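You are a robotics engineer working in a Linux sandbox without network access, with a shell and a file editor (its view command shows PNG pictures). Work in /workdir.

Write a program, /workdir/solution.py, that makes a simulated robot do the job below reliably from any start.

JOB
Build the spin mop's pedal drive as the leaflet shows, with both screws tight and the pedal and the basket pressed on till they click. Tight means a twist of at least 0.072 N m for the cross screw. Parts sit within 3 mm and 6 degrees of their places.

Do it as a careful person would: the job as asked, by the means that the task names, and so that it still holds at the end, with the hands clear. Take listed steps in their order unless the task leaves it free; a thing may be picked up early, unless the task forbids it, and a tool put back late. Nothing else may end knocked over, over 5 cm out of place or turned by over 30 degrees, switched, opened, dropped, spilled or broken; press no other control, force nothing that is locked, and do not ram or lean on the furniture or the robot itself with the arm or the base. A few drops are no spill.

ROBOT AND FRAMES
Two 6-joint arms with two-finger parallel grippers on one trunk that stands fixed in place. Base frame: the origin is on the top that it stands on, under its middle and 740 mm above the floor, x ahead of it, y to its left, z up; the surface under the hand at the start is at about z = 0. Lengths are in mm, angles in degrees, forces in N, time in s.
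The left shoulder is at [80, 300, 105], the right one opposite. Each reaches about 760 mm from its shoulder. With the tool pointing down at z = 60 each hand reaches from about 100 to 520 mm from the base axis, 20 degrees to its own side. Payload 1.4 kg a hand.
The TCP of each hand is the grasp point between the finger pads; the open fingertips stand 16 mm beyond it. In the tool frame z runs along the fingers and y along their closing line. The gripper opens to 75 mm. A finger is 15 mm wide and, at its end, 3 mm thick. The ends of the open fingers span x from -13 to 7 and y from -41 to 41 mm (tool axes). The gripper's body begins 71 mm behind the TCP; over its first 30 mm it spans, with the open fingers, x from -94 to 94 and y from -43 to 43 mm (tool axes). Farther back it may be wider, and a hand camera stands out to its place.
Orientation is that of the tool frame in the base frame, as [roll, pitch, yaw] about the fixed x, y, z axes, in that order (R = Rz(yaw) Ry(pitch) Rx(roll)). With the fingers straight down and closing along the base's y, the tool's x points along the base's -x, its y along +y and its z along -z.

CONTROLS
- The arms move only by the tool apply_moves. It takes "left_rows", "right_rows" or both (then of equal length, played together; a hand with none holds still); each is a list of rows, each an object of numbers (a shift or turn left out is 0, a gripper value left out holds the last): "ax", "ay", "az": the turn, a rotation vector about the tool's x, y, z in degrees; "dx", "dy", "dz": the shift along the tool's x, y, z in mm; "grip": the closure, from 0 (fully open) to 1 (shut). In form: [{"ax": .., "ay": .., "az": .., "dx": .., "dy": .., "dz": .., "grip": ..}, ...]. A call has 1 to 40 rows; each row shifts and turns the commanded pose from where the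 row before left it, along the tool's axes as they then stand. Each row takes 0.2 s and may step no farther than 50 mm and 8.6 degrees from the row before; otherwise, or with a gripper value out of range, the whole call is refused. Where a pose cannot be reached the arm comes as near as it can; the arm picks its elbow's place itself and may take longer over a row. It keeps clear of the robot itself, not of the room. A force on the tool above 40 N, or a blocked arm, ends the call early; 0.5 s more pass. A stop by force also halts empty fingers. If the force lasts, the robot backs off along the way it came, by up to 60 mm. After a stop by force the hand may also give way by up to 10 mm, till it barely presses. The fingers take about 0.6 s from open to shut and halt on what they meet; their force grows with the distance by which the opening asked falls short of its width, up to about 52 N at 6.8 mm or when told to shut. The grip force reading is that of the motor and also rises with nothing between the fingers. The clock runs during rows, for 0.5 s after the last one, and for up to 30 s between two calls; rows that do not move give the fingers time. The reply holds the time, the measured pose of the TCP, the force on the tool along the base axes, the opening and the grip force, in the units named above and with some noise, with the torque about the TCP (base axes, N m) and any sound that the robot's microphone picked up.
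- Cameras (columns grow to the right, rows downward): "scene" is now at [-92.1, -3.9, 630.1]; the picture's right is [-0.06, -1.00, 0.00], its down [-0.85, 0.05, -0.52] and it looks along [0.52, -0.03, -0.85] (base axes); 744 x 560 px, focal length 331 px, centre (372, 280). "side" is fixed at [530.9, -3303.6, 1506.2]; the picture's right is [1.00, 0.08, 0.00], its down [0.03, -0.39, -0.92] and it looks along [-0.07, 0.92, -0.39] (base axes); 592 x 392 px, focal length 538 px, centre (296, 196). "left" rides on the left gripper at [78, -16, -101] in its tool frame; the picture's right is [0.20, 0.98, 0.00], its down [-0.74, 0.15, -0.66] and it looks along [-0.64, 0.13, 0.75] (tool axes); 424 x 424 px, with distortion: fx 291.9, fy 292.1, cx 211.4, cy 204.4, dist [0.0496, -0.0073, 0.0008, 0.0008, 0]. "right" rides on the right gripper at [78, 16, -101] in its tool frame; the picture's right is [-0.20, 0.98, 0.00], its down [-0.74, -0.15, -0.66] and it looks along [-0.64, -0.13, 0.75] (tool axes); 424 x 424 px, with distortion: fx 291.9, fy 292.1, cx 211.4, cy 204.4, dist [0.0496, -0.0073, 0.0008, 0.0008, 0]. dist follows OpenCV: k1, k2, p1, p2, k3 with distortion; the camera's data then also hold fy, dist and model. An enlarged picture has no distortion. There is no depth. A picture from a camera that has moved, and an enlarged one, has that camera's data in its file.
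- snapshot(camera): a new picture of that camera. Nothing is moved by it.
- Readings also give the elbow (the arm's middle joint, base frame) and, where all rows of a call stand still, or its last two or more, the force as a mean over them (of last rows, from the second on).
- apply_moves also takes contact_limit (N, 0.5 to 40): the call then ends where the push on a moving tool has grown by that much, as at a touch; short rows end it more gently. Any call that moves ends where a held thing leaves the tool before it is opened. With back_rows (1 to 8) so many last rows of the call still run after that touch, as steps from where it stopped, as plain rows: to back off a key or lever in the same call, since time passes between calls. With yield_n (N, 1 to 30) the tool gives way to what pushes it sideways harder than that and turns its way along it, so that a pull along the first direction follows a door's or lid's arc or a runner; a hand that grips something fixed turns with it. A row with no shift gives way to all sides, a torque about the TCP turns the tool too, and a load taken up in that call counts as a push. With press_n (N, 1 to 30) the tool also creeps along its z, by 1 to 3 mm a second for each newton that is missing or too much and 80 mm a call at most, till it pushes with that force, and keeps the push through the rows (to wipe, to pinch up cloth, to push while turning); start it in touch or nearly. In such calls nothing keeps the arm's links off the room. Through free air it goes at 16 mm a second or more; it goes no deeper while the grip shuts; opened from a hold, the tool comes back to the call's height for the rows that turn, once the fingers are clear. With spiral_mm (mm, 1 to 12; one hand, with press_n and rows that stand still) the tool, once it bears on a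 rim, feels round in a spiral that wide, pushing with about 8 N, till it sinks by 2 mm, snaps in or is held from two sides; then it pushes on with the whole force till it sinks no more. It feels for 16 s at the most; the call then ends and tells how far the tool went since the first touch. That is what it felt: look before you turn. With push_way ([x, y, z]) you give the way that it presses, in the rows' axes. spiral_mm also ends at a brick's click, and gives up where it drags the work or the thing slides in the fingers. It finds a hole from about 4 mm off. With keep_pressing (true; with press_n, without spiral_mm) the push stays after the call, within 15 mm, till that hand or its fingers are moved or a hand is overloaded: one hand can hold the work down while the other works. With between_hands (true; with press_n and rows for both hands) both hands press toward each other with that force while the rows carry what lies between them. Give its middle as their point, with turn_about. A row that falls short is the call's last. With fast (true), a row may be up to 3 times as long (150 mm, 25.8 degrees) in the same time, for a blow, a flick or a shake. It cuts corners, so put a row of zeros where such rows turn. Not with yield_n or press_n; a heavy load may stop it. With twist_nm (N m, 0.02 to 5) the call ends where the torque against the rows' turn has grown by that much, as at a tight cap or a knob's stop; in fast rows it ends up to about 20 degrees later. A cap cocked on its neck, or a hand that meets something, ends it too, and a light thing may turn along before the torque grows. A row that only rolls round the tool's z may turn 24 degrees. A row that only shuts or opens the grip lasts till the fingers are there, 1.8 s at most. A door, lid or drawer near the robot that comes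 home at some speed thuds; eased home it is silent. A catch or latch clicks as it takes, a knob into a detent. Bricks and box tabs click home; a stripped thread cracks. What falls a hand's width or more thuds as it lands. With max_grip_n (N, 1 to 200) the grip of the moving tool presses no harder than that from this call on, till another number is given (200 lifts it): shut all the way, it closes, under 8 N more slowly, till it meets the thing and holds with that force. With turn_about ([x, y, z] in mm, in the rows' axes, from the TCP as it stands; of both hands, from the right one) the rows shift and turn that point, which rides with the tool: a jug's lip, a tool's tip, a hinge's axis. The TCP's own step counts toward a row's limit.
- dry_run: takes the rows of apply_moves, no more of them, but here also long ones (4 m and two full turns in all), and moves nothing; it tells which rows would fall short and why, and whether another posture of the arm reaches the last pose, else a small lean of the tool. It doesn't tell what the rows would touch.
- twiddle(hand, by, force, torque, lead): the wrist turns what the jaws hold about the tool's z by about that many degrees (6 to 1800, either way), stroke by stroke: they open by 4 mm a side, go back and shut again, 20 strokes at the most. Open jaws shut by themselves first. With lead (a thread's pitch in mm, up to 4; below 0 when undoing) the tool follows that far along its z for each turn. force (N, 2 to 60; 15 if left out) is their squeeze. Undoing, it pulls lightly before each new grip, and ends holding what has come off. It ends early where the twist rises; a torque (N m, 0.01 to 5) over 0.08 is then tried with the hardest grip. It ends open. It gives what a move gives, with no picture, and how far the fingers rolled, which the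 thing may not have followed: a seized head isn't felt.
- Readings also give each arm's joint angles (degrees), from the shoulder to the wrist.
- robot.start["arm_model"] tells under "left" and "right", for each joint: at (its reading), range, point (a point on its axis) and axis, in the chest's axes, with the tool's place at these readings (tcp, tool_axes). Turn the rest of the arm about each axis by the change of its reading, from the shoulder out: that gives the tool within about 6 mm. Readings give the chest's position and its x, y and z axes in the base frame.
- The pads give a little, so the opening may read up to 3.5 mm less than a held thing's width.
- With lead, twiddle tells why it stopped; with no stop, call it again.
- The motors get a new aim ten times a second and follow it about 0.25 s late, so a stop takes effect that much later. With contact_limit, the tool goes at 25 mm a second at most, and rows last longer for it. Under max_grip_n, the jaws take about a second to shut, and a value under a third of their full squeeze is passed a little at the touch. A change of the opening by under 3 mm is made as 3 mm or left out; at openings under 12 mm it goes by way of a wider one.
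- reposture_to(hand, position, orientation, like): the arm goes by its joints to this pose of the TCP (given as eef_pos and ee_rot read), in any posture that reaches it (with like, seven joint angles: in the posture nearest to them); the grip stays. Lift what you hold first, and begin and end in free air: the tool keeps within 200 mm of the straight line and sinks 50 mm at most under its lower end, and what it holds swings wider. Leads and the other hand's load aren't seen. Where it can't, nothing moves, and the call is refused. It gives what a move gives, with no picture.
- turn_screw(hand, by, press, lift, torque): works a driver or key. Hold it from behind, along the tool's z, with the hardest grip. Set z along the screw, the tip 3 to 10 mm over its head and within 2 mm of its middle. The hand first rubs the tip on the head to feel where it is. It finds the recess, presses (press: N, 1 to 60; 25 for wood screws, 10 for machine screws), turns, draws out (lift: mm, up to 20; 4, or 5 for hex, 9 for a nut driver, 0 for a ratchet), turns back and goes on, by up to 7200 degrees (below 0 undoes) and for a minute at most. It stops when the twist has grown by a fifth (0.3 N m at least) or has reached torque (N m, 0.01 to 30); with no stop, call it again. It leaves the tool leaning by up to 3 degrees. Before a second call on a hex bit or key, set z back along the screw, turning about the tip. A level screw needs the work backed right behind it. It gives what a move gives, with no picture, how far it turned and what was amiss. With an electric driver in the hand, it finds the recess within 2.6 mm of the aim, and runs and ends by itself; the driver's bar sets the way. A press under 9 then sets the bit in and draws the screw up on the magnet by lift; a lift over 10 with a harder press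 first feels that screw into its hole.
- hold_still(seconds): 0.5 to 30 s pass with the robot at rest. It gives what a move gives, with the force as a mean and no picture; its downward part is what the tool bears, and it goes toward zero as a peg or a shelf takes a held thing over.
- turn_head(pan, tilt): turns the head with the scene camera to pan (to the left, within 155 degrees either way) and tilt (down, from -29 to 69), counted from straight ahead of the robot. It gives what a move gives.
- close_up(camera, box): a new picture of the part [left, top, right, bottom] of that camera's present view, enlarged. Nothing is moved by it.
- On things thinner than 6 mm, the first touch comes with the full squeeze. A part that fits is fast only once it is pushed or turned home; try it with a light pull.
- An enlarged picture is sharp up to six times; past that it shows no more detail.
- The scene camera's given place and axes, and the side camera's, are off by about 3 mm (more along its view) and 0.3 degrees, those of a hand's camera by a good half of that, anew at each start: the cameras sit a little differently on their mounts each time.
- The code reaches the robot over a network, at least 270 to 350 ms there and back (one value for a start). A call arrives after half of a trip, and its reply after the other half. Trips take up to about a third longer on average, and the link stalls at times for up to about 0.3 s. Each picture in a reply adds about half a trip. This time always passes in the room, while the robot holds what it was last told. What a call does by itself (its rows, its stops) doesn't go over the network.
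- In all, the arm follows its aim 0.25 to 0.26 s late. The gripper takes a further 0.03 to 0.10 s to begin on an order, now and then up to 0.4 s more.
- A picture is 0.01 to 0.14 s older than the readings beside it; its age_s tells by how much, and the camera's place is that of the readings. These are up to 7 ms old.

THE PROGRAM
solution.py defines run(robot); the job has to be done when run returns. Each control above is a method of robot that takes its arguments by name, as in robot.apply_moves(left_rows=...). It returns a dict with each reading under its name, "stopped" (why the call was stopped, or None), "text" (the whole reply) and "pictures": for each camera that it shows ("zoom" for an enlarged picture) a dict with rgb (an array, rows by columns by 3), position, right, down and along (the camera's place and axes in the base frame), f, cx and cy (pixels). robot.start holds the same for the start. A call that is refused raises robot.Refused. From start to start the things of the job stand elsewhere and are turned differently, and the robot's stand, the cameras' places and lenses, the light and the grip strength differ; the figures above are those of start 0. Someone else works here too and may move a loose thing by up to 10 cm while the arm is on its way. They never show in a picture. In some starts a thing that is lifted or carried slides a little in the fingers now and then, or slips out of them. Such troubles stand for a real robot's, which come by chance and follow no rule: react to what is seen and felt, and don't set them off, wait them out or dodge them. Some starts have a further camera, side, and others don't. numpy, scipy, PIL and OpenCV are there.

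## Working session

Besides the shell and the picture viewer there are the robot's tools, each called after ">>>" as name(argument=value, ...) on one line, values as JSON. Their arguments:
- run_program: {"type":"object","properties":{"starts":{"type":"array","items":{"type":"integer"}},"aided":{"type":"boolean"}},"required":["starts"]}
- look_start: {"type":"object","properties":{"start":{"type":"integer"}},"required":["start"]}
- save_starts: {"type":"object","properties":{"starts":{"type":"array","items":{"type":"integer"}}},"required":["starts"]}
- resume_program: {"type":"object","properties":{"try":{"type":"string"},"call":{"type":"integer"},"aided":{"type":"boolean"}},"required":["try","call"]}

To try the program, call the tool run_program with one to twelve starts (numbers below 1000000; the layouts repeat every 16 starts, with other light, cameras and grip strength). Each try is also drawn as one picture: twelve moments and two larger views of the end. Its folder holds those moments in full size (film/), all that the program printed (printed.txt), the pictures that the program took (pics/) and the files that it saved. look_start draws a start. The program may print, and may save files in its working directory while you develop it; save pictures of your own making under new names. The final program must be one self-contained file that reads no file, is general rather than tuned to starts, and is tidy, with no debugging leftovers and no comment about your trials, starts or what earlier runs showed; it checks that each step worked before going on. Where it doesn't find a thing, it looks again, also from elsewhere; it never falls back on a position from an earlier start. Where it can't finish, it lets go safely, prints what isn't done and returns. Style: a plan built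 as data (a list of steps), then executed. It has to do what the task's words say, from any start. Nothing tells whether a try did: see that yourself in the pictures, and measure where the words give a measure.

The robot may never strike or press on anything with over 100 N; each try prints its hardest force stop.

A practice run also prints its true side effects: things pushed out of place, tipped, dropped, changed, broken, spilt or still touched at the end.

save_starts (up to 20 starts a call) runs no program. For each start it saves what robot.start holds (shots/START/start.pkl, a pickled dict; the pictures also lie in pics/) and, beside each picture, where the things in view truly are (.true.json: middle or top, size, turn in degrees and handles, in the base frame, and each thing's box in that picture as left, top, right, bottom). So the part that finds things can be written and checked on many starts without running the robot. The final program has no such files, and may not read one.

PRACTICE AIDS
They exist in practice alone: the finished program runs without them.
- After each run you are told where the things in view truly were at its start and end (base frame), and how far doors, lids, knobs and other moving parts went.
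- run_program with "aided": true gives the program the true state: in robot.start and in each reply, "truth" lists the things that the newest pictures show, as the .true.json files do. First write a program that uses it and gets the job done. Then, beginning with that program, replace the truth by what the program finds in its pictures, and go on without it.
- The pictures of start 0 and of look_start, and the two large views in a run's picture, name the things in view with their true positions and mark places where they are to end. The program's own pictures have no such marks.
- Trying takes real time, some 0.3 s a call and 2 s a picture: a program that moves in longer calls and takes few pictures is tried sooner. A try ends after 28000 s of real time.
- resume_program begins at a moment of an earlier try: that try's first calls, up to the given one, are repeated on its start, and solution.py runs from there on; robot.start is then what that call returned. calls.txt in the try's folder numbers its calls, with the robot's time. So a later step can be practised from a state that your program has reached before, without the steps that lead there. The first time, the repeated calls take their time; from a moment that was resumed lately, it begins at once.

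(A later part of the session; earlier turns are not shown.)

```bash
cd /workdir && cat src/c_shape.py src/d_parts.py
```

```text
# ---------------------------------------------------------------- shapes and their edges

SHARP, SMOOTH, OPENING, WIRE = range(4)


class Solid:
    """A convex prism or frustum between two counter-clockwise outlines."""

    def __init__(self, low, high, z0, z1, sides=SHARP, rims=SHARP, edged=True, frame=np.eye(4)):
        n = len(low)
        a, b = carry(frame, np.c_[low, np.full(n, z0)]), carry(frame, np.c_[high, np.full(n, z1)])
        nxt, up = (np.arange(n) + 1) % n, frame[:3, 2]
        faces = unit(np.cross(a[nxt] - a + b[nxt] - b, b - a))
        self.corners = np.r_[a, b]
        self.normals = np.r_[faces, [up, -up]]
        self.offsets = (self.normals @ self.corners.T).max(1)
        self.centre = self.corners.mean(0)
        self.radius = norm(self.corners - self.centre, axis=1).max()
        self.edges = []
        for i in range(n if edged else 0):
            self.edges += [(a[i], a[nxt[i]], faces[i], -up, rims), (b[i], b[nxt[i]], faces[i], up, rims),
                           (a[i], b[i], faces[i - 1], faces[i], sides)]

    def contains(self, points):
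        return (points @ self.normals.T < self.offsets).all(1)

    def hides(self, points, ways):
        """Whether the ray from each point along its way meets the solid."""
        gap, rate = self.offsets - points @ self.normals.T, ways @ self.normals.T
        t = gap / np.where(np.abs(rate) < 1e-9, 1e-9, rate)
        return np.where(rate <= -1e-9, t, 0).max(1) < np.where(rate > -1e-9, t, np.inf).min(1) - 0.02


def rect(x0, x1, y0, y1):
    return np.array([[x0, y0], [x1, y0], [x1, y1], [x0, y1]], float)


def square(half):
    return rect(-half, half, -half, half)


def bevelled(half_x, half_y, bevel):
    x, y = half_x - bevel, half_y - bevel
    half = np.array([[x, -half_y], [half_x, -y], [half_x, y], [x, half_y]])
    return np.r_[half, -half]


def ring(x, y, r, n=24):
    a = np.arange(n) * 2 * pi / n
    return np.c_[x + r * cos(a), y + r * sin(a)]


def box(x0, x1, y0, y1, z0, z1, **options):
    return Solid(rect(x0, x1, y0, y1), rect(x0, x1, y0, y1), z0, z1, **options)


def cone(x, y, r0, r1, z0, z1, n=24, **options):
    return Solid(ring(x, y, r0, n), ring(x, y, r1, n), z0, z1, SMOOTH, **options)


def tooth(root, tip, widths=(2.1, 1.8, 0.7)):
    """The outline of a tooth along +x, from its half widths at the root, the middle and the tip."""
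    xs = [root - 0.6, (root + tip) / 2, tip]
    return np.array([[x, -w] for x, w in zip(xs, widths)] + [[x, w] for x, w in zip(xs[::-1], widths[::-1])])


def gear(teeth, z0, z1, phase=0.0):
    """A spur gear of module 2.5 with a tooth at the angle 'phase'."""
    root, tip = 1.25 * teeth - 2.85, 1.25 * teeth + 2.35
    outline = tooth(root, tip)
    return [cone(0, 0, root, root, z0, z1, 48)] + [
        Solid(outline, outline, z0, z1, frame=spin(phase + 2 * pi * k / teeth)) for k in range(teeth)]


def hole(x, y, z, r, n=24):
    """The edges of a round opening in a top face."""
    p = np.c_[ring(x, y, r, n), np.full(n, z)]
    return [(p[i - 1], p[i], unit([x, y, z] - (p[i - 1] + p[i]) / 2), UP, OPENING) for i in range(n)]


def wire(path, radius):
    """The two outlines of a round wire along a path."""
    return [(a, b, side * radius * UP, UP, WIRE) for a, b in zip(path, path[1:]) for side in (1, -1)]


class Shape:
    """A thing as a union of convex solids, with points spread along its edges; 'grain' is their spacing."""

    def __init__(self, solids, colour, grain, lines=()):
        self.solids, self.colour, self.grain, self.lines = solids, colour, grain, list(lines)
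        self.corners = np.concatenate([s.corners for s in solids] + [line[:2] for line in lines])
        self.centre = (self.corners.min(0) + self.corners.max(0)) / 2
        self.radius = norm(self.corners - self.centre, axis=1).max()
        self.centres, self.radii = np.reshape([s.centre for s in solids], (-1, 3)), np.array([s.radius for s in solids])

    def spread(self, edges):
        rows = []
        for a, b, n1, n2, kind in edges:
            n = max(1, round(norm(b - a) / self.grain))
            rows.append(np.c_[a + np.outer((np.arange(n) + 0.5) / n, b - a), np.tile(np.r_[unit(b - a), n1, n2, kind], (n, 1))])
        return np.concatenate(rows + [np.zeros((0, 13))])

    @cached_property
    def marks(self):
        """Of each edge point: its place, its tangent, the normals of its two faces and its kind."""
        rows = self.spread([edge for solid in self.solids for edge in solid.edges])
        n1, n2 = rows[:, 6:9], rows[:, 9:12]
        buried = np.zeros(len(rows), bool)
        for way, solid in product((n1 - 0.5 * n2, n2 - 0.5 * n1, n1 + n2), self.solids):
            buried |= solid.contains(rows[:, :3] + 0.05 * way)
        rows = np.r_[rows[~buried], self.spread(self.lines)]
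        return rows[:, :3], rows[:, 3:6], rows[:, 6:9], rows[:, 9:12], rows[:, 12]

    def hides(self, points, ways):
        hidden = np.zeros(len(points), bool)
        along = ways @ self.centres.T - (points * ways).sum(1)[:, None]
        apart = (points ** 2).sum(1)[:, None] - 2 * points @ self.centres.T + (self.centres ** 2).sum(1)
        near = (apart - along ** 2 < self.radii ** 2) & (along > -self.radii)
        for k in np.flatnonzero(near.any(0)):
            rays = np.flatnonzero(near[:, k] & ~hidden)
            hidden[rays] = self.solids[k].hides(points[rays], ways[rays])
        return hidden


# ---------------------------------------------------------------- the things of the job
# Each has its origin in the middle of its underside, the spring in its very middle. The housing's tongue points along -y.

FLOOR, WALL_TOP, CHANNEL_X, AXLE_Y = 4.0, 12.0, -49.85, 2.05
PINS = {"white gear": -31.13, "yellow gear": 16.86, "spindle": 59.9}
POSTS = [(-74.25, 34.1), (-74.25, -34.1)]
COVER_TOP, PEG, SQUARE_PHASE = 25.1, (-0.25, -42.0), radians(15)
SCREW_SHANK, SCREW_LENGTH, SPRING_ON_REST = 14.0, 18.0, 11.6
CARD = shift(y=-94) @ spin(radians(-27), 0)


def housing_shape():
    solids = [box(-86, 86, -47, 47, 0, FLOOR), box(-61.85, -37.9, -105.2, -47, 0, FLOOR)]
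    solids += [box(*outline, FLOOR, WALL_TOP) for outline in (
        (-86, 86, 44.6, 47), (83.55, 86, -47, 44.6), (-86, -83.55, -47, 44.6), (-83.55, -61.85, -47, -44.6),
        (-37.9, 83.55, -47, -44.6))]
    solids += [box(*outline, FLOOR, 9) for outline in (
        (-61.85, -59.35, -105.2, 44.6), (-40.35, -37.9, -105.2, -20.4), (-59.35, -40.35, -105.2, -102.7),
        (-45.65, -43.05, 20.4, 44.6))]
    solids += [cone(x, y, 6, 6, FLOOR, 35.1) for x, y in POSTS]
    for x, top in zip(PINS.values(), (31.5, 31.5, 26.5)):
        solids += [cone(x, AXLE_Y, 2.72, 2.72, FLOOR, top - 1.5), cone(x, AXLE_Y, 2.72, 1.5, top - 1.5, top)]
    return Shape(solids, "teal", 1.5, [edge for x, y in POSTS for edge in hole(x, y, 35.1, 2.5)])


def cover_shape():
    boss = PINS["spindle"], AXLE_Y
    solids = [box(-86, 86, -47, 47, 0, COVER_TOP), box(-25.65, 13.35, -5.5, 9.5, COVER_TOP, 35.2),
              cone(*boss, 14, 14, COVER_TOP, 37, 40)]
    return Shape(solids, "teal", 1.5, hole(*boss, 37, 7.1, 32) + [edge for x, y in POSTS for edge in hole(x, y, COVER_TOP, 2.87)])


def bar_shape():
    outline, peg = tooth(2.41, 8.1, (1.9, 1.95, 0.55)), shift(*PEG)
    solids = [box(-8.5, 2.41, -57, 57, 0, 9.55), box(2.41, 8.23, -57, -0.57, 0, 9.55),
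              box(-3.95, 3.95, -3.95, 3.95, 9.55, 16.5, frame=peg), Solid(square(3.95), square(3.2), 16.5, 18.3, frame=peg)]
    return Shape(solids + [Solid(outline, outline, 0, 8.9, frame=shift(y=10.25 + 7.85 * k)) for k in range(6)], "black", 1.2)


def spring_shape(phase=0.0):
    t = np.linspace(-3.5, 3.5, 113)
    along = np.interp(t, [-3.5, -2.85, 2.85, 3.5], [-13.8, -13.13, 13.13, 13.8])
    return Shape([], None, 0.7, wire(np.c_[5.1 * sin(2 * pi * t + phase), along, 5.1 * cos(2 * pi * t + phase)], 0.75))


def rest_shape():
    return Shape([box(-16, 16, -22, 22, 0, 5.5), box(6.45, 9.75, -20.2, 20.2, 5.5, 8.7), box(-9.75, -6.45, -20.2, 20.2, 5.5, 8.7)],
                 "wood", 1.0)


def yellow_shape():
    return Shape(gear(22, 0, 10) + gear(10, 10, 21.1) + [cone(0, 0, 8.1, 8.1, 21.1, 29, 32)], "yellow", 1.0, hole(0, 0, 29, 4.25))


def white_shape():
    return Shape(gear(28, 11.9, 20) + [cone(0, 0, 8.1, 8.1, 20, 29.1, 32)], "white", 1.0, hole(0, 0, 29.1, 4.25))


def spindle_shape():
    top = spin(SQUARE_PHASE)
    return Shape(gear(12, 0, 9.9) + [
        cone(0, 0, 6.39, 6.39, 9.9, 46, 32), cone(0, 0, 6.39, 4.6, 46, 47, 32), box(-4.19, 4.19, -4.19, 4.19, 47, 62.5, frame=top),
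        Solid(square(4.19), square(2.8), 62.5, 63.9, frame=top)], "red", 1.0)


def pedal_shape():
    inner, outer = bevelled(23.6, 14.5, 0.9), bevelled(25, 15.9, 1.5)
    ribs = [box(-21, 21, y - 1.27, y + 1.27, 13.8, 16) for y in 6.04 * (np.arange(4) - 1.5)]
    return Shape([Solid(inner, outer, 9.2, 10.6), Solid(outer, outer, 10.6, 12.4), Solid(outer, inner, 12.4, 13.8)] + ribs, "blue", 1.0)


def basket_shape():
    slope = np.tan(pi / 40)
    low, high = (np.array([[r - 2.4, (2.4 - r) * slope], [r, -r * slope], [r, r * slope], [r - 2.4, (r - 2.4) * slope]]) for r in (46.4, 61.9))
    wall = [Solid(low, high, 0, 62, edged=False, frame=spin(k * pi / 20)) for k in range(40)]
    rim = cone(0, 0, 46.4, 61.9, 0, 62, 60).edges + hole(0, 0, 62, 59.5, 60)
    return Shape(wall + [cone(0, 0, 46.4, 46.4, 0, 3, 40, edged=False), box(-7.7, 7.7, -7.7, 7.7, 3, 22.4)], "white", 2.0, rim)


def screw_shape():
    return Shape([cone(0, 0, 1.45, 2.45, 0, 0.8, 16), cone(0, 0, 2.45, 2.45, 0.8, SCREW_SHANK, 16),
                  cone(0, 0, 4.36, 4.36, SCREW_SHANK, 17.05, 20), cone(0, 0, 4.36, 3.4, 17.05, SCREW_LENGTH, 20)], None, 0.5,
                 hole(0, 0, SCREW_LENGTH, 2.75))


def block_shape():
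    return Shape([box(-36, 36, -20, 20, 0, 3), box(-28, 28, -13, 13, 3, 11)], "wood", 1.2, hole(-15, 0, 11, 2.6) + hole(15, 0, 11, 2.6))


def handle_shape():
    profile = [(-102, 7.2), (-99, 13.6), (-93, 16.6), (-44, 16.6), (-26, 13), (-16, 12.4), (-5, 13.5), (0, 7.2)]
    lying = shift(z=15.4) @ spin(pi / 2, 1)
    return Shape([cone(0, 0, r0, r1, z0, z1, 16, rims=SMOOTH, frame=lying) for (z0, r0), (z1, r1) in zip(profile, profile[1:])],
                 "handle", 1.5)


def leaflet_shape():
    return Shape([box(-210, 210, 0, 1, 0, 297, frame=CARD)], None, 4.0)


def slab(x0, x1, y0, y1, top, bottom=0):
    return box(x0, x1, y0, y1, bottom, top, edged=False)


def post(r, top, x=0, y=0, bottom=0):
    return cone(x, y, 1.04 * r, 1.04 * r, bottom, top, 8, edged=False)


TIP, PAD_X = 16.0, 1.0


@dataclass
class Grasp:
    """Where a thing is pinched, how low the fingertips may go (both in its own frame), its width there, the
    turns (degrees) of the closing line from its y, the tilts about that line, the leans about its y, and the force."""
    centre: tuple
    floor: float
    width: float
    yaws: tuple
    tilts: tuple = (0, 8, -8, 16, -16, 24, -24, 32, -32)
    leans: tuple = (0,)
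    force: float = 30

    @cached_property
    def poses(self):
        """The tool's poses in the thing's frame."""
        lean, yaw, tilt = radians(list(product(self.leans, self.yaws, self.tilts))).T
        R = turn(1, lean) @ turn(2, yaw) @ turn(1, tilt) @ DOWN
        drop = 5 * np.abs(R[:, 2, 0]) + (self.width / 2 + 3) * np.abs(R[:, 2, 1])
        depth = (self.centre[2] - self.floor - drop) / -R[:, 2, 2]
        return pose(R, self.centre) @ shift(-PAD_X, 0, depth - TIP)


class HeadGrasp(Grasp):
    """A lying screw's head, pinched from behind and above at that corner of the fingertips which is lowest."""

    @cached_property
    def poses(self):
        lean, yaw = radians(list(product(self.leans, self.yaws))).T
        upright = lean < radians(-65)
        x, depth = np.where(upright, 1.5, np.where(yaw > 0, -1.2, 4.0)), np.where(upright, 3.2, 2.9)
        return pose(turn(1, lean) @ turn(2, yaw) @ DOWN, self.centre) @ shift(-x, 0, depth - TIP)


@dataclass
class Kind:
    """A thing's shape, the turn after which it looks the same, the rough solids that the hands keep clear of,
    how it is grasped, how it lies on the table, into how many turns that look nearly alike its period falls,
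    and the merit that a fit must have for it to count as found."""
    shape: Shape
    period: float
    blocks: list
    grasp: Grasp = None
    lie: np.ndarray = field(default_factory=lambda: np.eye(4))
    twins: int = 1
    least: float = 0.72

    @cached_property
    def hull(self):
        """Points all over the rough solids."""
        return np.concatenate([np.r_[s.corners, (s.corners + np.roll(s.corners, 1, 0)) / 2] for s in self.blocks])


ANY_WAY, EITHER_WAY = tuple(range(0, 360, 15)), (0, 180)


def kinds():
    housing, cover, rest, block = housing_shape(), cover_shape(), rest_shape(), block_shape()
    return {
        "housing": Kind(housing, 2 * pi, housing.solids[:11] + [post(6, 35.1, *at) for at in POSTS]
                        + [post(2.7, 31.5, x, AXLE_Y) for x in PINS.values()]),
        "cover": Kind(cover, 2 * pi, cover.solids[:2] + [post(14, 37, PINS["spindle"], AXLE_Y)], Grasp((-4, 2, 30.5), 26.3, 15, EITHER_WAY)),
        "basket": Kind(basket_shape(), pi / 2, [cone(0, 0, 50, 65, 0, 62, 8, edged=False)],
                       Grasp((0, 0, 18), 12, 15.4, (0, 90, 180, 270), (-8, -14, -20, -26), force=52)),
        "white gear": Kind(white_shape(), pi / 14, [post(37.4, 20), post(8.1, 29)], Grasp((0, 0, 25), 21.2, 16.2, ANY_WAY)),
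        "yellow gear": Kind(yellow_shape(), pi, [post(29.9, 10), post(14.9, 21.1), post(8.1, 29)], Grasp((0, 0, 25.5), 22.1, 16.2, ANY_WAY), twins=11),
        "spindle": Kind(spindle_shape(), pi / 2, [post(17.3, 10), post(6.4, 64)], Grasp((0, 0, 39), 31, 12.8, ANY_WAY), twins=3),
        "bar": Kind(bar_shape(), 2 * pi, [slab(-8.5, 8.2, -57, 57, 9.6), post(5, 18.3, *PEG)], Grasp((-0.13, -15, 7), 4.3, 16.7, (90, 270))),
        "pedal": Kind(pedal_shape(), pi, [slab(-25, 25, -16, 16, 16)], Grasp((0, 0, 11.5), 4, 31.8, EITHER_WAY, force=52)),
        "rest": Kind(rest, pi, rest.solids),
        "block": Kind(block, pi, block.solids),
        "screwdriver": Kind(handle_shape(), 2 * pi, [slab(-102, 0, -17, 17, 32), slab(0, 104, -7, 9, 20)], least=0.58),
        "spring": Kind(spring_shape(), pi, [slab(-6, 6, -14.5, 14.5, 6, -6)],
                       Grasp((0, 0, 0), -2.6, 11.7, (90, 270), (0, 8, -8, 16, -16, 24, -24), force=15), shift(z=5.85)),
        "screw": Kind(screw_shape(), 2 * pi, [post(4.4, SCREW_LENGTH)],
                      HeadGrasp((0, 0, 15.5), 0, 8.7, EITHER_WAY, leans=(-38, -42, -46, -72, -80, -88), force=25), shift(z=3.3) @ spin(radians(80), 1) @ shift(z=-9)),
        "leaflet": Kind(leaflet_shape(), 2 * pi, [Solid(rect(-215, 215, -99, 97), rect(-215, 215, 38, 97), 0, 270, edged=False),
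                                                  slab(-2000, 2000, 105, 500, 2000)]),
    }
```

```bash
cd /workdir && cat src/e_see.py src/f_body.py
```

```text
# ---------------------------------------------------------------- pictures

def tint(colour, rgb):
    """How much white-balanced pixels (the table is 1, 1, 1) look like the colour, from 0 to 1."""
    r, g, b = rgb[..., 0], rgb[..., 1], rgb[..., 2]
    level = (r + g + b) / 3 + 0.05
    pale = np.clip((0.5 - (rgb.max(-1) - rgb.min(-1)) / level) / 0.2, 0, 1)
    if colour == "teal":
        value = (np.minimum(g, b + 0.1 * level) - r - 1.5 * np.maximum(0, b - g - 0.12 * level)) / level / 0.55
    elif colour == "yellow":
        value = (np.minimum(r, g / 0.8) - b) / level / 0.9 * np.clip((g / (r + 0.01) - 0.66) / 0.08, 0, 1)
    elif colour == "wood":
        value = (r - b) / level / 0.55 * np.clip((g / (r + 0.01) - 0.48) / 0.08, 0, 1)
    elif colour == "red":
        value = (r - 1.35 * np.maximum(g, b)) / level / 0.7
    elif colour == "blue":
        value = (b - np.maximum(r, 1.15 * g)) / level / 0.45
    elif colour == "black":
        value = (0.85 - level) / 0.4 * pale
    elif colour == "handle":
        value = tint("red", rgb) + tint("black", rgb)
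    else:
        value = (level - 0.85) / 0.6 * pale
    return np.clip(value, 0, 1)


def sample(image, pixels):
    """Bilinear values of the image at a grid of pixels."""
    grid = pixels.astype(np.float32)
    return cv2.remap(image, grid[..., 0], grid[..., 1], cv2.INTER_LINEAR, borderMode=cv2.BORDER_REPLICATE)


def blurred(image, sigma):
    return cv2.GaussianBlur(image, (0, 0), sigma)


def slopes(image):
    return [cv2.Sobel(image, cv2.CV_32F, 1 - k, k, scale=1 / 8) for k in (0, 1)]


class View:
    """An undistorted picture with its lens; 'pose' is the best guess of where the camera stood."""

    def __init__(self, picture, where, white=None, covers=(), camera=None):
        self.raw, self.camera = picture["rgb"], camera
        self.f, self.centre = float(picture["f"]), np.array([picture["cx"], picture["cy"]]) - 0.5
        self.size = np.array(self.raw.shape[1::-1])
        self.pose, self.covers = where, covers
        self.white = self.table_colour() if white is None else white
        self.rgb = self.raw.astype(np.float32) / self.white.astype(np.float32)
        self.tints, self.levels = {}, {}

    def table_colour(self):
        """The commonest grey that is not dark."""
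        pixels = cv2.blur(self.raw, (5, 5))[::4, ::4].reshape(-1, 3).astype(float)
        grey = pixels[(np.ptp(pixels, axis=1) < 0.22 * pixels.mean(1)) & (pixels.mean(1) > 75)]
        return np.median(grey, axis=0) if len(grey) > 50 else np.full(3, 135.0)

    @cached_property
    def grain(self):
        """The slope that mere noise gives."""
        return float(np.median(norm(np.dstack(slopes(blurred(self.rgb, 0.9)))[::3, ::3], axis=2)))

    @cached_property
    def free(self):
        """The pixels that none of the covering outlines (the robot's own body) takes."""
        mask = np.ones(self.raw.shape[:2], np.uint8)
        for points in self.covers:
            ahead = points[points[:, 2] > 10]
            if len(ahead) > 2:
                cv2.fillConvexPoly(mask, cv2.convexHull(self.pixel(ahead).clip(-2e4, 2e4).round().astype(np.int32)), 0)
        return mask

    @cached_property
    def speckle(self):
        """Small grey marks on grey ground, as bare metal makes them."""
        smooth = blurred(self.rgb, 0.7)
        ground = cv2.medianBlur(self.raw, 31) / self.white.astype(np.float32)
        grey = (np.ptp(smooth, axis=2) < 0.3 * smooth.mean(2) + 0.03) & (np.ptp(ground, axis=2) < 0.25 * ground.mean(2))
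        return np.clip(np.abs(smooth.mean(2) / (ground.mean(2) + 0.02) - 1) / 0.25 - 0.15, 0, 1) * grey

    @cached_property
    def strange(self):
        """The pixels that show neither the bare table nor a shadow on it."""
        smooth = blurred(self.rgb, 1.2)
        level = smooth.mean(2)
        return cv2.morphologyEx(((np.ptp(smooth, axis=2) > 0.22 * level) | (level < 0.42)).astype(np.uint8), cv2.MORPH_OPEN, np.ones((3, 3)))

    def tinted(self, colour):
        if colour not in self.tints:
            self.tints[colour] = tint(colour, blurred(self.rgb, 0.7))
        return self.tints[colour]

    def features(self, colour, scale):
        """At a reduced scale: the edges' direction (as a doubled angle) and the slope of the tint."""
        if (colour, scale) not in self.levels:
            small = cv2.resize(self.rgb, None, fx=scale, fy=scale, interpolation=cv2.INTER_AREA)
            gx, gy = slopes(blurred(small, 0.6))
            strength = (gx * gx + gy * gy).sum(2)
            layers = [layer.sum(2) / (strength + 0.04 ** 2) for layer in (gx * gx - gy * gy, 2 * gx * gy)]
            layers += [-3 * g for g in slopes(tint(colour, small))] if colour else [0 * strength] * 2
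            free = cv2.resize(self.free, small.shape[1::-1], interpolation=cv2.INTER_NEAREST)
            self.levels[colour, scale] = blurred(np.dstack(layers) * free[..., None], 0.7)
        return self.levels[colour, scale]

    def pixel(self, local):
        return self.centre + self.f * local[..., :2] / np.maximum(local[..., 2:], 1.0)

    def project(self, points):
        return self.pixel(carry(inv(self.pose), points))

    def rays(self, pixels):
        offsets = (np.asarray(pixels, float) - self.centre) / self.f
        return np.concatenate([offsets, np.ones_like(offsets[..., :1])], -1) @ self.pose[:3, :3].T

    def on_level(self, pixels, z):
        ways = self.rays(pixels)
        return self.pose[:3, 3] + ways * ((z - self.pose[2, 3]) / np.minimum(ways[..., 2:], -1e-3))

    def shows(self, pixels, margin=3):
        column, row = np.moveaxis(pixels.round().clip(0, self.size - 1).astype(int), -1, 0)
        return ((pixels > margin) & (pixels < self.size - 1 - margin)).all(-1) & (self.free[row, column] > 0)


class Edges:
    """The edge points of a shape at the pose T that a view shows, given other things that may hide them."""

    def __init__(self, view, shape, T, others=(), most=500):
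        self.view, self.shape = view, shape
        points, tangents, n1, n2, kind = shape.marks
        eye = carry(inv(T), view.pose[:3, 3])
        ways = unit(eye - points)
        f1, f2 = (n1 * ways).sum(1), (n2 * ways).sum(1)
        contour = np.where(kind == WIRE, True, (f1 * f2 < 0) & (kind != OPENING))
        use = contour | np.where(kind == OPENING, f2 > 0.2, (f1 > 0) & (f2 > 0) & (kind == SHARP))
        use &= np.abs((tangents * ways).sum(1)) < 0.97
        pick = np.flatnonzero(use)
        pick = pick[np.linspace(0, len(pick) - 1, min(len(pick), 3 * most)).astype(int)]
        points, tangents, n1, n2, kind, ways, contour = (x[pick] for x in (points, tangents, n1, n2, kind, ways, contour))
        outward = unit(np.cross(tangents, ways))
        outward *= np.sign(np.where(kind == WIRE, n1[:, 2], (outward * (n1 + n2)).sum(1)) + 1e-9)[:, None]
        points = points + outward * np.abs(n1[:, 2:]) * (kind == WIRE)[:, None]
        lifted = points + 0.12 * outward * contour[:, None] + 0.3 * ways
        shown = ~shape.hides(lifted, ways)
        whole = shown.sum()
        shown &= view.shows(view.project(carry(T, points)))
        for other, place in others:
            into = inv(place) @ T
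            shown[shown] = ~other.hides(carry(into, lifted[shown]), ways[shown] @ into[:3, :3].T)
        self.share = shown.sum() / max(whole, 1)
        keep = np.flatnonzero(shown)
        keep = keep[np.linspace(0, len(keep) - 1, min(len(keep), most)).astype(int)]
        self.index = pick[keep]
        self.points, self.tangents, self.outward = points[keep], tangents[keep], outward[keep]
        gap = 0.2 + 2.5 * norm(eye - shape.centre) / view.f
        self.outline = contour[keep] & ~shape.hides(self.points + gap * self.outward + 60 * ways[keep], -ways[keep])

    def drawn(self, local):
        """Pixels and outward normals of the points, with the shape at this pose in the camera's frame."""
        at = self.view.pixel(carry(local, self.points))
        along = self.view.pixel(carry(local, self.points + 0.1 * self.tangents)) - at
        normal = unit(along[:, ::-1] * [1, -1])
        out = self.view.pixel(carry(local, self.points + 0.1 * self.outward)) - at
        return at, normal * np.sign((normal * out).sum(1) + 1e-12)[:, None]

    def search(self, local, reach):
        """Looks along each point's normal for the picture's edge: its pixel, the normal and a weight."""
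        at, normal = self.drawn(local)
        steps = np.arange(-np.ceil(reach) - 4, np.ceil(reach) + 4.1, 0.5)
        line = at[:, None] + normal[:, None] * steps[:, None]
        side = (normal[:, ::-1] * [1, -1])[:, None]
        colours = sum(sample(self.view.rgb, line + k * side) for k in (-1, 0, 1)) / 3
        slope = norm(gaussian_filter1d(colours, 1.6, axis=1, order=1), axis=2) * 2
        score = slope / (slope + 0.12)
        if self.shape.colour:
            own = sample(self.view.tinted(self.shape.colour), line)
            inner, outer = np.roll(own, 5, 1), np.roll(own, -5, 1)
            change = np.clip(inner - outer, 0, 1)
            score *= np.where(self.outline[:, None], 0.15 + 0.85 * change, 0.1 + 0.4 * np.maximum(inner, outer))
        peak = (slope >= np.roll(slope, 1, 1)) & (slope > np.roll(slope, -1, 1)) & (np.abs(steps) <= reach)
        best = np.argmax(score * peak * np.exp(-0.5 * (steps / (0.7 * reach)) ** 2), axis=1).clip(1, len(steps) - 2)
        rows = np.arange(len(at))
        left, mid, right = slope[rows, best - 1], slope[rows, best], slope[rows, best + 1]
        offset = steps[best] + 0.25 * np.clip((right - left) / np.maximum(2 * mid - left - right, 1e-6), -2, 2)
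        found = at + normal * offset[:, None]
        clear = peak[rows, best] & (mid > max(0.012, 2.2 * min(self.view.grain, 0.015))) & self.view.shows(found, 2)
        return found, normal, score[rows, best] * clear

    def terms(self, local, found, normal, weight, spread):
        """Normal equations for a twist of the shape in its own frame, and the points' misses in pixels."""
        p = carry(local, self.points)
        miss = ((found - self.view.pixel(p)) * normal).sum(1)
        pull = np.c_[normal, -(normal * p[:, :2]).sum(1) / p[:, 2]] * (self.view.f / p[:, 2:]) @ local[:3, :3]
        J = np.c_[pull, np.cross(self.points, pull)]
        w = weight * np.clip(1 - (miss / spread) ** 2, 0, 1) ** 2
        return (J.T * w) @ J, J.T @ (w * miss), miss


@dataclass
class Fit:
    """A shape fitted to a picture: its pose, the share of its outline and of all its edges that the picture
    bears out, the share of them that is in sight, and the information on the pose."""
    view: View
    pose: np.ndarray
    outline: float = 0.0
    edges: float = 0.0
    share: float = 0.0
    information: np.ndarray = field(default_factory=lambda: np.zeros((6, 6)))

    def __post_init__(self):
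        self.local = inv(self.view.pose) @ self.pose
        self.merit = (self.outline + self.edges) / 2

    def covariance(self, shape):
        """The doubt of the pose, with that which flaws of the shape add, most of all to its distance."""
        flaw = 0.1 if shape.colour else 0.3
        depth = (inv(self.local)[:3, 3] - shape.centre) * flaw / shape.radius
        flaws = np.diag(np.r_[[0.1] * 3, [flaw / shape.radius] * 3] ** 2) + np.pad(np.outer(depth, depth), (0, 3))
        return np.linalg.inv(self.information + np.diag(doubt(100, 60) ** -2)) + flaws


def stiffness_of(shape, T, spread, axes):
    """The information on a twist of the shape at T, given the doubt of its middle along and about the axes."""
    into = adjoint(pose(axes.T @ T[:3, :3]) @ pose(at=-shape.centre))
    return into.T @ np.diag(1 / spread ** 2) @ into


def fit(view, shape, start, spread, reach, others=(), axes=np.eye(3)):
    """Refines a pose on the edges. 'spread' is the start's doubt along and about the axes;
    'reach' is how far, in mm, the edges are sought at first."""
    stiffness, T = stiffness_of(shape, start, spread, axes), start
    for stage, share in enumerate((1, 0.7, 0.45, 0.25, 0.12, 0, 0)):
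        if stage in (0, 2, 5):
            edges = Edges(view, shape, T, others)
            if len(edges.points) < 12:
                return Fit(view, start)
        local = inv(view.pose) @ T
        pixels = max(2.5, min(45, share * reach * view.f / max(carry(local, shape.centre)[2], 50)))
        found, normal, weight = edges.search(local, pixels)
        trust = min(1, 150 / len(weight)) / (0.15 * pixels) ** 2
        for narrow in (1.6, 1.0, 0.7):
            H, push, miss = edges.terms(inv(view.pose) @ T, found, normal, weight * trust, narrow * pixels)
            T = T @ from_twist(np.linalg.solve(H + stiffness, push - stiffness @ to_twist(inv(start) @ T)))
    borne = (np.abs(miss) < 1.3) & (weight > 0.03)
    outline = (borne & (weight > 0.05))[edges.outline].mean() if edges.outline.sum() > 12 else borne.mean()
    return Fit(view, T, outline, borne.mean(), edges.share, H)


def sweep(view, shape, T, reach, others=(), level=True):
    """Slides the shape's edges over the picture by up to 'reach' mm. Gives the best score and the pose there,
    at the same height or, if not 'level', at the same distance."""
    edges = Edges(view, shape, T, others, 250)
    if len(edges.points) < 12:
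        return 0.0, T
    local = inv(view.pose) @ T
    middle = carry(local, shape.centre)
    scale = 2 ** (np.round(2 * np.log2(min(1, max(middle[2], 50) / (view.f * shape.grain * 0.8)))) / 2)
    at, normal = edges.drawn(local)
    at = ((at + 0.5) * scale - 0.5).round().astype(int)
    low, span = at.min(0), int(reach * view.f / max(middle[2], 50) * scale) + 1
    template = np.zeros((*(at.max(0) - low + 1)[::-1], 4), np.float32)
    nx, ny = normal.T
    np.add.at(template, tuple((at - low).T[::-1]), np.c_[nx * nx - ny * ny, 2 * nx * ny, normal * edges.outline[:, None]])
    window = cv2.warpAffine(view.features(shape.colour, scale), np.float32([[1, 0, span - low[0]], [0, 1, span - low[1]]]),
                            (template.shape[1] + 2 * span, template.shape[0] + 2 * span), flags=cv2.INTER_NEAREST)
    _, score, _, best = cv2.minMaxLoc(cv2.matchTemplate(window, template, cv2.TM_CCORR) / len(at))
    pixel, centre = view.pixel(middle) + (np.array(best) - span) / scale, carry(T, shape.centre)
    there = view.on_level(pixel, centre[2]) if level else view.pose[:3, 3] + view.rays(pixel) * middle[2]
    return score, pose(at=there - centre) @ T


def locate(view, shape, starts, reach, spread, others=(), axes=np.eye(3), level=True):
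    """The best fit of a shape from several start poses, each of which may be off by 'reach' mm."""
    swept = sorted((sweep(view, shape, T, reach, others, level) for T in starts), key=lambda s: -s[0])
    if reach > 15:
        near = carry(swept[0][1], shape.centre)
        swept = [sweep(view, shape, pose(at=near - carry(T, shape.centre)) @ T, 0.3 * shape.radius + 3, others, level) for T in starts]
        swept.sort(key=lambda s: -s[0])
    fits = [fit(view, shape, T, spread, 1.5 * shape.grain + 0.03 * shape.radius, others, axes) for _, T in swept[:3]]
    return max(fits, key=lambda f: f.merit)


# ---------------------------------------------------------------- the robot's body

FINGER = np.array([[14.9, -3.5, 3.0], [-14.1, -35.5, 7.7], [-61.0, -80.0, 28.0]])  # tool z, x of the slanted edge, thickness
STRAIGHT_EDGE, FINGERS_SEEM_NEARER = 6.5, 1.4
FOLDED = radians([0, -35, 25, -25, 0, 0])
MAST = [Solid(rect(-25, 25, -25, 25), rect(-190, -140, -25, 25), 0, 560, edged=False), slab(-50, 42, -45, 45, 25)]
ARM_BASE = [post(48, 110), slab(-42, 42, -104, 104, 6)]
KEEP_OUT = [Solid(ring(0, 0, 46, 8), ring(-120, 0, 42, 8), 0, 600, edged=False)] + MAST[1:] + [
    solid for y in (300, -300) for solid in (post(60, 165, 60, y), slab(18, 102, y - 104, y + 104, 6))]


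def fingers(width, sections=2):
    """The fingers' shape in the tool's frame."""
    solids = []
    for side, k in product((1, -1), range(sections)):
        outer, inner = (rect(far, STRAIGHT_EDGE, *sorted([side * width / 2, side * (width / 2 + thick)])) for _, far, thick in FINGER[k:k + 2])
        solids.append(Solid(inner, outer, FINGER[k + 1, 0], FINGER[k, 0]))
    return Shape(solids, "black", 0.6)


def gripper_balls(hand, width):
    """Balls that fill the gripper, in the tool's frame: x, y, z, radius and the room that each should have."""
    balls = []
    for z in (14.4, 11, 7, 2, -4, -11, -20, -32, -46):
        far, r = np.interp(-z, -FINGER[:, 0], FINGER[:, 1]), np.interp(-z, -FINGER[:, 0], FINGER[:, 2]) / 2
        xs = np.linspace(far + r, STRAIGHT_EDGE - r, 2 + int((STRAIGHT_EDGE - far - 2 * r) / (2.2 * r + 2)))
        balls += [(x, side * (width / 2 + r), z, r, 1.5 + r / 2) for x in xs for side in (1, -1)]
    balls += [(x, y, -85, 17, 8) for x in (-78, -52, -26, -2) for y in (-36, -12, 12, 36)]
    balls += [(-44, 0, -125, 38, 12), (-44, 0, -165, 42, 15), (78, -16 * SIDES[hand], -101, 20, 8)]
    return np.array(balls + [(x, -10 * SIDES[hand], -120, 14, 8) for x in (20, 50)])


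def arm_balls(frames):
    """Balls that fill an arm from its shoulder to its wrist, for the frames that 'chain' gives."""
    steps = np.linspace(0, 1, 6)[:, None]
    links = steps * LINKS[2], FOREARM - (1 - steps) * [205, 0, 0], [[55, 0, -30], [55, 0, -80]]
    centres = np.concatenate([carry(frame, points) for frame, points in zip(frames[1:4], links)], -2)
    return centres, np.array([50, 40, 36, 36, 42, 55, 48, 38, 34, 34, 38, 46, 42, 42.0])


def arm_outlines(frames, hand, width):
    """Clouds of points whose hulls cover what the arm hides in a picture."""
    star = unit(np.array([v for v in product((-1, 0, 1), repeat=3) if any(v)], float))
    centres, radii = arm_balls(frames)
    balls = gripper_balls(hand, width)
    centres, radii = np.r_[centres, carry(frames[-1], balls[:, :3])], np.r_[radii, balls[:, 3]] + 10
    last = len(centres) - 1
    groups = [[k, k + 1] for k in range(11)] + [range(14, last - 4), [11, 12, 13, last - 4, last - 3], [last - 2, last - 1, last]]
    clouds = [(centres[group, None] + radii[group, None, None] * star).reshape(-1, 3) for group in map(list, groups)]
    return clouds + [carry(foot_of(hand), solid.corners) for solid in ARM_BASE]


class Obstacles:
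    """What a hand keeps clear of: the table, convex solids, the balls of the other arm and clutter of unknown shape."""

    def __init__(self, placed, balls, clutter):
        planes = [np.resize(np.c_[s.normals, -s.offsets], (10, 4)) @ inv(T) for solids, T in placed for s in solids]
        self.planes, self.balls, self.clutter = np.array(planes, np.float32), balls, clutter

    def room(self, points, radii):
        """The free distance around each ball."""
        spots = points.reshape(-1, 3).astype(np.float32)
        low, high = spots.min(0), spots.max(0)
        least = (self.planes[..., :3] * np.where(self.planes[..., :3] > 0, low, high)).sum(2) + self.planes[..., 3]
        free = np.minimum(spots[:, 2], self.clutter.distance(spots))
        for planes in self.planes[least.max(1) < 80]:
            free = np.minimum(free, (planes[:, :3] @ spots.T + planes[:, 3:]).max(0))
        for centre, radius in zip(*self.balls):
            if norm(centre - centre.clip(low, high)) < radius + 80:
                free = np.minimum(free, norm(spots - centre, axis=1) - radius)
        return free.reshape(points.shape[:-1]) - radii


class Clutter:
    """A map of the places where something other than bare table or a known thing was seen."""
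    CELL, CORNER, SIZE, HEIGHT = 4.0, np.array([-200.0, -900.0]), (300, 450), 33.0

    def __init__(self):
        self.taken = np.zeros(self.SIZE, bool)
        self.apart = np.full(self.SIZE, 1e3, np.float32)
        self.cells = np.dstack([np.dstack(np.indices(self.SIZE)) * self.CELL + self.CORNER, np.full(self.SIZE, 10.0)])

    def update(self, view, strange, known):
        pixels = view.project(self.cells)
        seen = view.shows(pixels) & (sample(known, pixels) == 0)
        self.taken = np.where(seen, sample(strange, pixels) > 0, self.taken)
        self.apart = cv2.distanceTransform((~self.taken).astype(np.uint8), cv2.DIST_L2, 5).clip(0, 250) * self.CELL

    def distance(self, points):
        i, j = ((points[:, :2] - self.CORNER) / self.CELL).round().clip(0, np.array(self.SIZE) - 1).astype(int).T
        aside, above = self.apart[i, j] - self.CELL, points[:, 2] - self.HEIGHT
        return np.where((aside > 0) & (above > 0), np.hypot(aside, above), np.maximum(aside, above))
```

```bash
cd /workdir && cat src/g_model.py src/h_arm.py
```

```text
# ---------------------------------------------------------------- calibration

@dataclass
class Sighting:
    """A thing's pose in a camera's frame and its covariance, with the arm's joints and the side that their play was on.
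    'spot' numbers the thing's place on the table; 'lie' is its pose in that place's frame."""
    camera: str
    q: np.ndarray
    slack: np.ndarray
    local: np.ndarray
    covariance: np.ndarray
    spot: int
    lie: np.ndarray


class Calibration:
    """The errors of both arms and of the cameras, estimated together with the places of the things seen at rest."""
    OFFSETS, FOOT, MOUNT, PLAY = slice(0, 6), slice(6, 12), slice(12, 18), slice(18, 24)
    ARM_DOUBT = np.r_[radians([1.5, 3, 3, 3, 3, 3]), doubt(14, [0.5, 0.5, 0.1]), doubt(0.4, 0.2), radians([0.06] * 6)]
    ARM_GUESS = np.r_[np.zeros(18), radians([0.11, 0.02, 0.02, 0.02, 0.02, 0.02])]
    WOBBLE = doubt(0.45, 0.13)
    HOME = radians([0, 25, -13, -12, 0, 0])

    def __init__(self, start):
        self.head = picture_pose(start["pictures"]["scene"])
        self.mounts = {hand: inv(read_pose(start, hand)) @ picture_pose(start["pictures"][hand]) for hand in SIDES}
        self.guess = np.r_[self.ARM_GUESS, self.ARM_GUESS, np.zeros(6)]
        self.doubt = np.r_[self.ARM_DOUBT, self.ARM_DOUBT, doubt([3, 3, 5], 0.3)]
        self.x, self.sightings, self.eyes = self.guess.copy(), [], {hand: [] for hand in SIDES}

    def errors(self, hand, x=None):
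        return (self.x if x is None else x)[0 if hand == "left" else 24:][:24]

    def foot(self, hand, x=None):
        return foot_of(hand) @ from_twist(self.errors(hand, x)[self.FOOT])

    def offsets(self, hand, slack, x=None):
        errors = self.errors(hand, x)
        return errors[self.OFFSETS] + errors[self.PLAY] * slack

    def frames(self, hand, q, slack=0, x=None):
        return chain(self.foot(hand, x), q + self.offsets(hand, slack, x))

    def mount(self, hand, x=None):
        return from_twist(self.errors(hand, x)[self.MOUNT]) @ self.mounts[hand]

    def camera(self, name, q=None, slack=0, x=None):
        if name == "scene":
            return self.head @ from_twist((self.x if x is None else x)[48:54])
        return self.frames(name, q, slack, x)[-1] @ self.mount(name, x)

    def add_mount(self, hand, eye):
        """Takes in a measurement of where a hand's camera sits on its tool."""
        self.eyes[hand].append(eye)
        self.mounts[hand][:3, 3] = np.median(self.eyes[hand], axis=0)

    def new_spot(self, T, spread):
        """Opens a place on the table near the pose T, within so many mm, and gives its number."""
        place = [T[0, 3], T[1, 3], yaw_of(T)]
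        self.x, self.guess = np.r_[self.x, place], np.r_[self.guess, place]
        self.doubt = np.r_[self.doubt, spread, spread, spread / 50]
        return (len(self.x) - 54) // 3 - 1

    def spot(self, number, x=None):
        return flat(*(self.x if x is None else x)[54:].reshape(-1, 3)[number].T)

    def add(self, sighting):
        """Takes the sighting in, and gives the thing's pose as the camera that saw it has it."""
        self.sightings.append(sighting)
        self.solve()
        resting = self.spot(sighting.spot) @ sighting.lie
        seen = self.camera(sighting.camera, sighting.q, sighting.slack) @ sighting.local
        wobble = np.diag(self.WOBBLE ** 2)
        return resting @ from_twist(wobble @ np.linalg.solve(wobble + sighting.covariance, to_twist(inv(resting) @ seen)))

    def solve(self):
        groups = []
        for name in {s.camera for s in self.sightings}:
            own = [s for s in self.sightings if s.camera == name]
            wobble = np.diag(self.WOBBLE ** 2)
            groups.append((name, *(np.array([getattr(s, key) for s in own]) for key in ("q", "slack", "local", "spot", "lie")),
                           np.linalg.inv(np.linalg.cholesky([s.covariance + wobble for s in own]))))

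        def misses(x):
            rows = [(weights @ to_twist(inv(self.spot(spots, x) @ lies) @ self.camera(name, q, slack, x) @ local)[..., None])[..., 0]
                    for name, q, slack, local, spots, lies, weights in groups]
            home = [(self.frames(hand, self.HOME, 0, x)[-1] - chain(foot_of(hand), self.HOME)[-1])[:3, 3] / 4 for hand in SIDES]
            return np.concatenate(rows + [np.concatenate(home)[None]])

        for _ in range(6):
            miss = misses(self.x)
            J = np.stack([(misses(self.x + 1e-3 * nudge) - miss) * 1e3 for nudge in np.diag(self.doubt)], -1)
            prior, step = (self.x - self.guess) / self.doubt, np.zeros(len(self.x))
            for again in range(4):
                left = miss + J @ step
                weight = 1 / (1 + (left ** 2).mean(1) / 4) if again else np.ones(len(miss))
                A, b = (J * np.sqrt(weight)[:, None, None]).reshape(-1, len(step)), (miss * np.sqrt(weight)[:, None]).ravel()
                step = -np.linalg.solve(A.T @ A + np.eye(len(step)), A.T @ b + prior)
            self.x = self.x + step * self.doubt
            if np.abs(step[:54]).max() < 0.3:
                break


# ---------------------------------------------------------------- moving an arm

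class Arm:
    """One arm. 'q' is what its joints read and 'aim' what they were last told; poses are true ones, by the calibration.
    The joints stick: each stops short by a lag, which is learnt for both directions and added to the next order."""

    def __init__(self, robot, hand, model):
        self.robot, self.hand, self.model = robot, hand, model
        self.lag = radians([[-0.22, -0.43, -0.3, -0.19, -0.37, -0.28], [0.22, 0.65, 0.35, 0.21, 0.33, 0.3]])
        self.q, self.aim, self.slack = None, None, np.zeros(6)
        self.load, self.squeeze = None, None
        self.read(robot.start)

    def read(self, reply):
        q = solve_joints(foot_of(self.hand), read_pose(reply, self.hand))
        if self.q is not None:
            self.slack = np.clip(self.slack - (q - self.q) / radians(0.13), -1, 1)
        self.q, self.width, self.reply = q, reply[self.hand + "_width"], reply

    @property
    def frames(self):
        return self.model.frames(self.hand, self.q, self.slack)

    @property
    def pose(self):
        return self.frames[-1]

    @property
    def force(self):
        return np.array(self.reply[self.hand + "_contact_force"])

    def joints_for(self, T):
        """What the joints read when the tool has gone from here to the poses T."""
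        true = solve_joints(self.model.foot(self.hand), T)
        travel = true - self.q - self.model.offsets(self.hand, self.slack)
        return true - self.model.offsets(self.hand, np.clip(self.slack - travel / radians(0.03), -1, 1))

    def levers(self, point):
        """How a point that rides with the tool moves with each joint."""
        return np.array([np.cross(F[:3, axis], point - F[:3, 3]) for F, axis in zip(self.frames, AXES)]).T

    def anchor(self):
        """Tells the arm to be where it is, so that the aim is known."""
        self.aim, place = self.q, {key: self.reply[f"{self.hand}_{name}"] for key, name in (("position", "eef_pos"), ("orientation", "ee_rot"))}
        self.read(self.robot.reposture_to(hand=self.hand, **place))

    def send(self, aims, width=None, **options):
        """Plays rows through these aims of the joints. Tells whether all of them ran."""
        if self.aim is None:
            self.anchor()
        poses = chain(foot_of(self.hand), np.r_[[self.aim], aims])[-1]
        steps = to_twist(inv(poses[:-1]) @ poses[1:]) * [1, 1, 1, 180 / pi, 180 / pi, 180 / pi]
        rows = [dict(zip(("dx", "dy", "dz", "ax", "ay", "az"), step)) for step in steps.tolist()]
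        if width is not None:
            rows = [dict(row, grip=float(np.clip(1 - width / 75, 0, 1))) for row in rows]
        for first in range(0, len(rows), 40):
            self.read(self.robot.apply_moves(**{self.hand + "_rows": rows[first:first + 40]}, **options))
            if self.reply["stopped"] or any("out of reach" in key for key in self.reply):
                self.aim = None
                return False
        self.aim = aims[-1]
        return True

    def led(self, path):
        """The aims that make the joints follow a path."""
        travel = np.diff(np.r_[[self.q], path], axis=0)
        ahead = np.cumsum(travel[::-1], axis=0)[::-1]
        way = np.tanh(np.where(np.abs(travel) > radians(0.1), travel, ahead[0]) / radians(0.06))
        return path - self.lag.mean(0) + way * (self.lag[1] - self.lag[0]) / 2

    def follow(self, path, width=None, free=True):
        """Moves along a path of joint readings. In free air the lags are learnt from where it ends."""
        if leeway(path).min() < 0:
            raise Trouble(f"the {self.hand} hand cannot reach that far")
        last = path[-1] - np.r_[[self.q], path][max(len(path) - 3, 0)]
        if not self.send(self.led(path), width):
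            raise Trouble(f"the {self.hand} arm was stopped: {self.reply['stopped'] or 'out of reach'}")
        for j in np.flatnonzero((np.abs(last) > radians(0.1)) & free):
            side = int(last[j] < 0)
            self.lag[side, j] += 0.3 * np.clip(self.q[j] - self.aim[j] - self.lag[side, j], -0.008, 0.008)

    def between(self, A, B, step):
        """Poses on the straight way from A to B, at most 'step' mm apart."""
        twist = to_twist(inv(A) @ B)
        n = int(max(norm(twist[:3]), 250 * norm(twist[3:])) / step) + 1
        return np.array([A @ from_twist(twist * k / n) for k in range(1, n + 1)])

    def line(self, T, step=15, width=None, free=True):
        self.follow(self.joints_for(self.between(self.pose, T, step)), width, free)

    def lifted(self, T, height):
        """The posture from which the shoulder alone lets the tool down by this much, to the pose T."""
        q = self.joints_for(T)
        return q - np.eye(6)[1] * height / norm(T[:2, 3] - self.model.frames(self.hand, q)[1][:2, 3])

    def hover(self, T, height, step=8):
        self.line(self.model.frames(self.hand, self.lifted(T, height), self.slack)[-1], step)

    def settle(self, T, point, within=0.45):
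        """Moves the wrist till the shoulder alone would let a point of the tool down to where the pose T has it."""
        for tries in range(10):
            here = carry(self.pose, point)
            levers = self.levers(here)
            step = np.linalg.solve(levers[:, [1, 3, 4]], carry(T, point) - here)[1:]
            step *= np.abs(step) * norm(levers[:, 3:5], axis=0) > within + 0.04 * tries
            if not step.any():
                return
            self.follow(self.q + np.r_[0, 0, 0, step, 0][None])

    def sink(self, T, point, patience=1.5):
        """Lets a point of the tool down by the shoulder alone, to the height that the pose T has it at, or till the
        shoulder has fallen behind by 'patience' degrees. Gives how far it has stayed above that height."""
        behind, aim = 0.0, self.led(self.q[None])[0]
        aim[1] = self.q[1] - self.lag[0, 1] - radians(0.2)
        for _ in range(60):
            here = carry(self.pose, point)
            above, lever = here[2] - carry(T, point)[2], -self.levers(here)[2, 1]
            if above < 0.8 or behind > radians(patience):
                break
            step = np.clip(0.7 * above / lever, radians(0.25), radians(0.6 + 100 / lever))
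            aim = aim + step * np.eye(6)[1]
            if not self.send(aim[None]):
                break
            moved = (here[2] - carry(self.pose, point)[2]) / lever
            behind = 0.0 if moved > 0.6 * step else behind + step - moved
        return carry(self.pose, point)[2] - carry(T, point)[2]

    def set_fingers(self, width, squeeze=None):
        options = {} if squeeze in (None, self.squeeze) else {"max_grip_n": squeeze}
        self.squeeze = squeeze or self.squeeze
        if self.aim is None:
            self.anchor()
        self.send(self.aim[None], width, **options)
```

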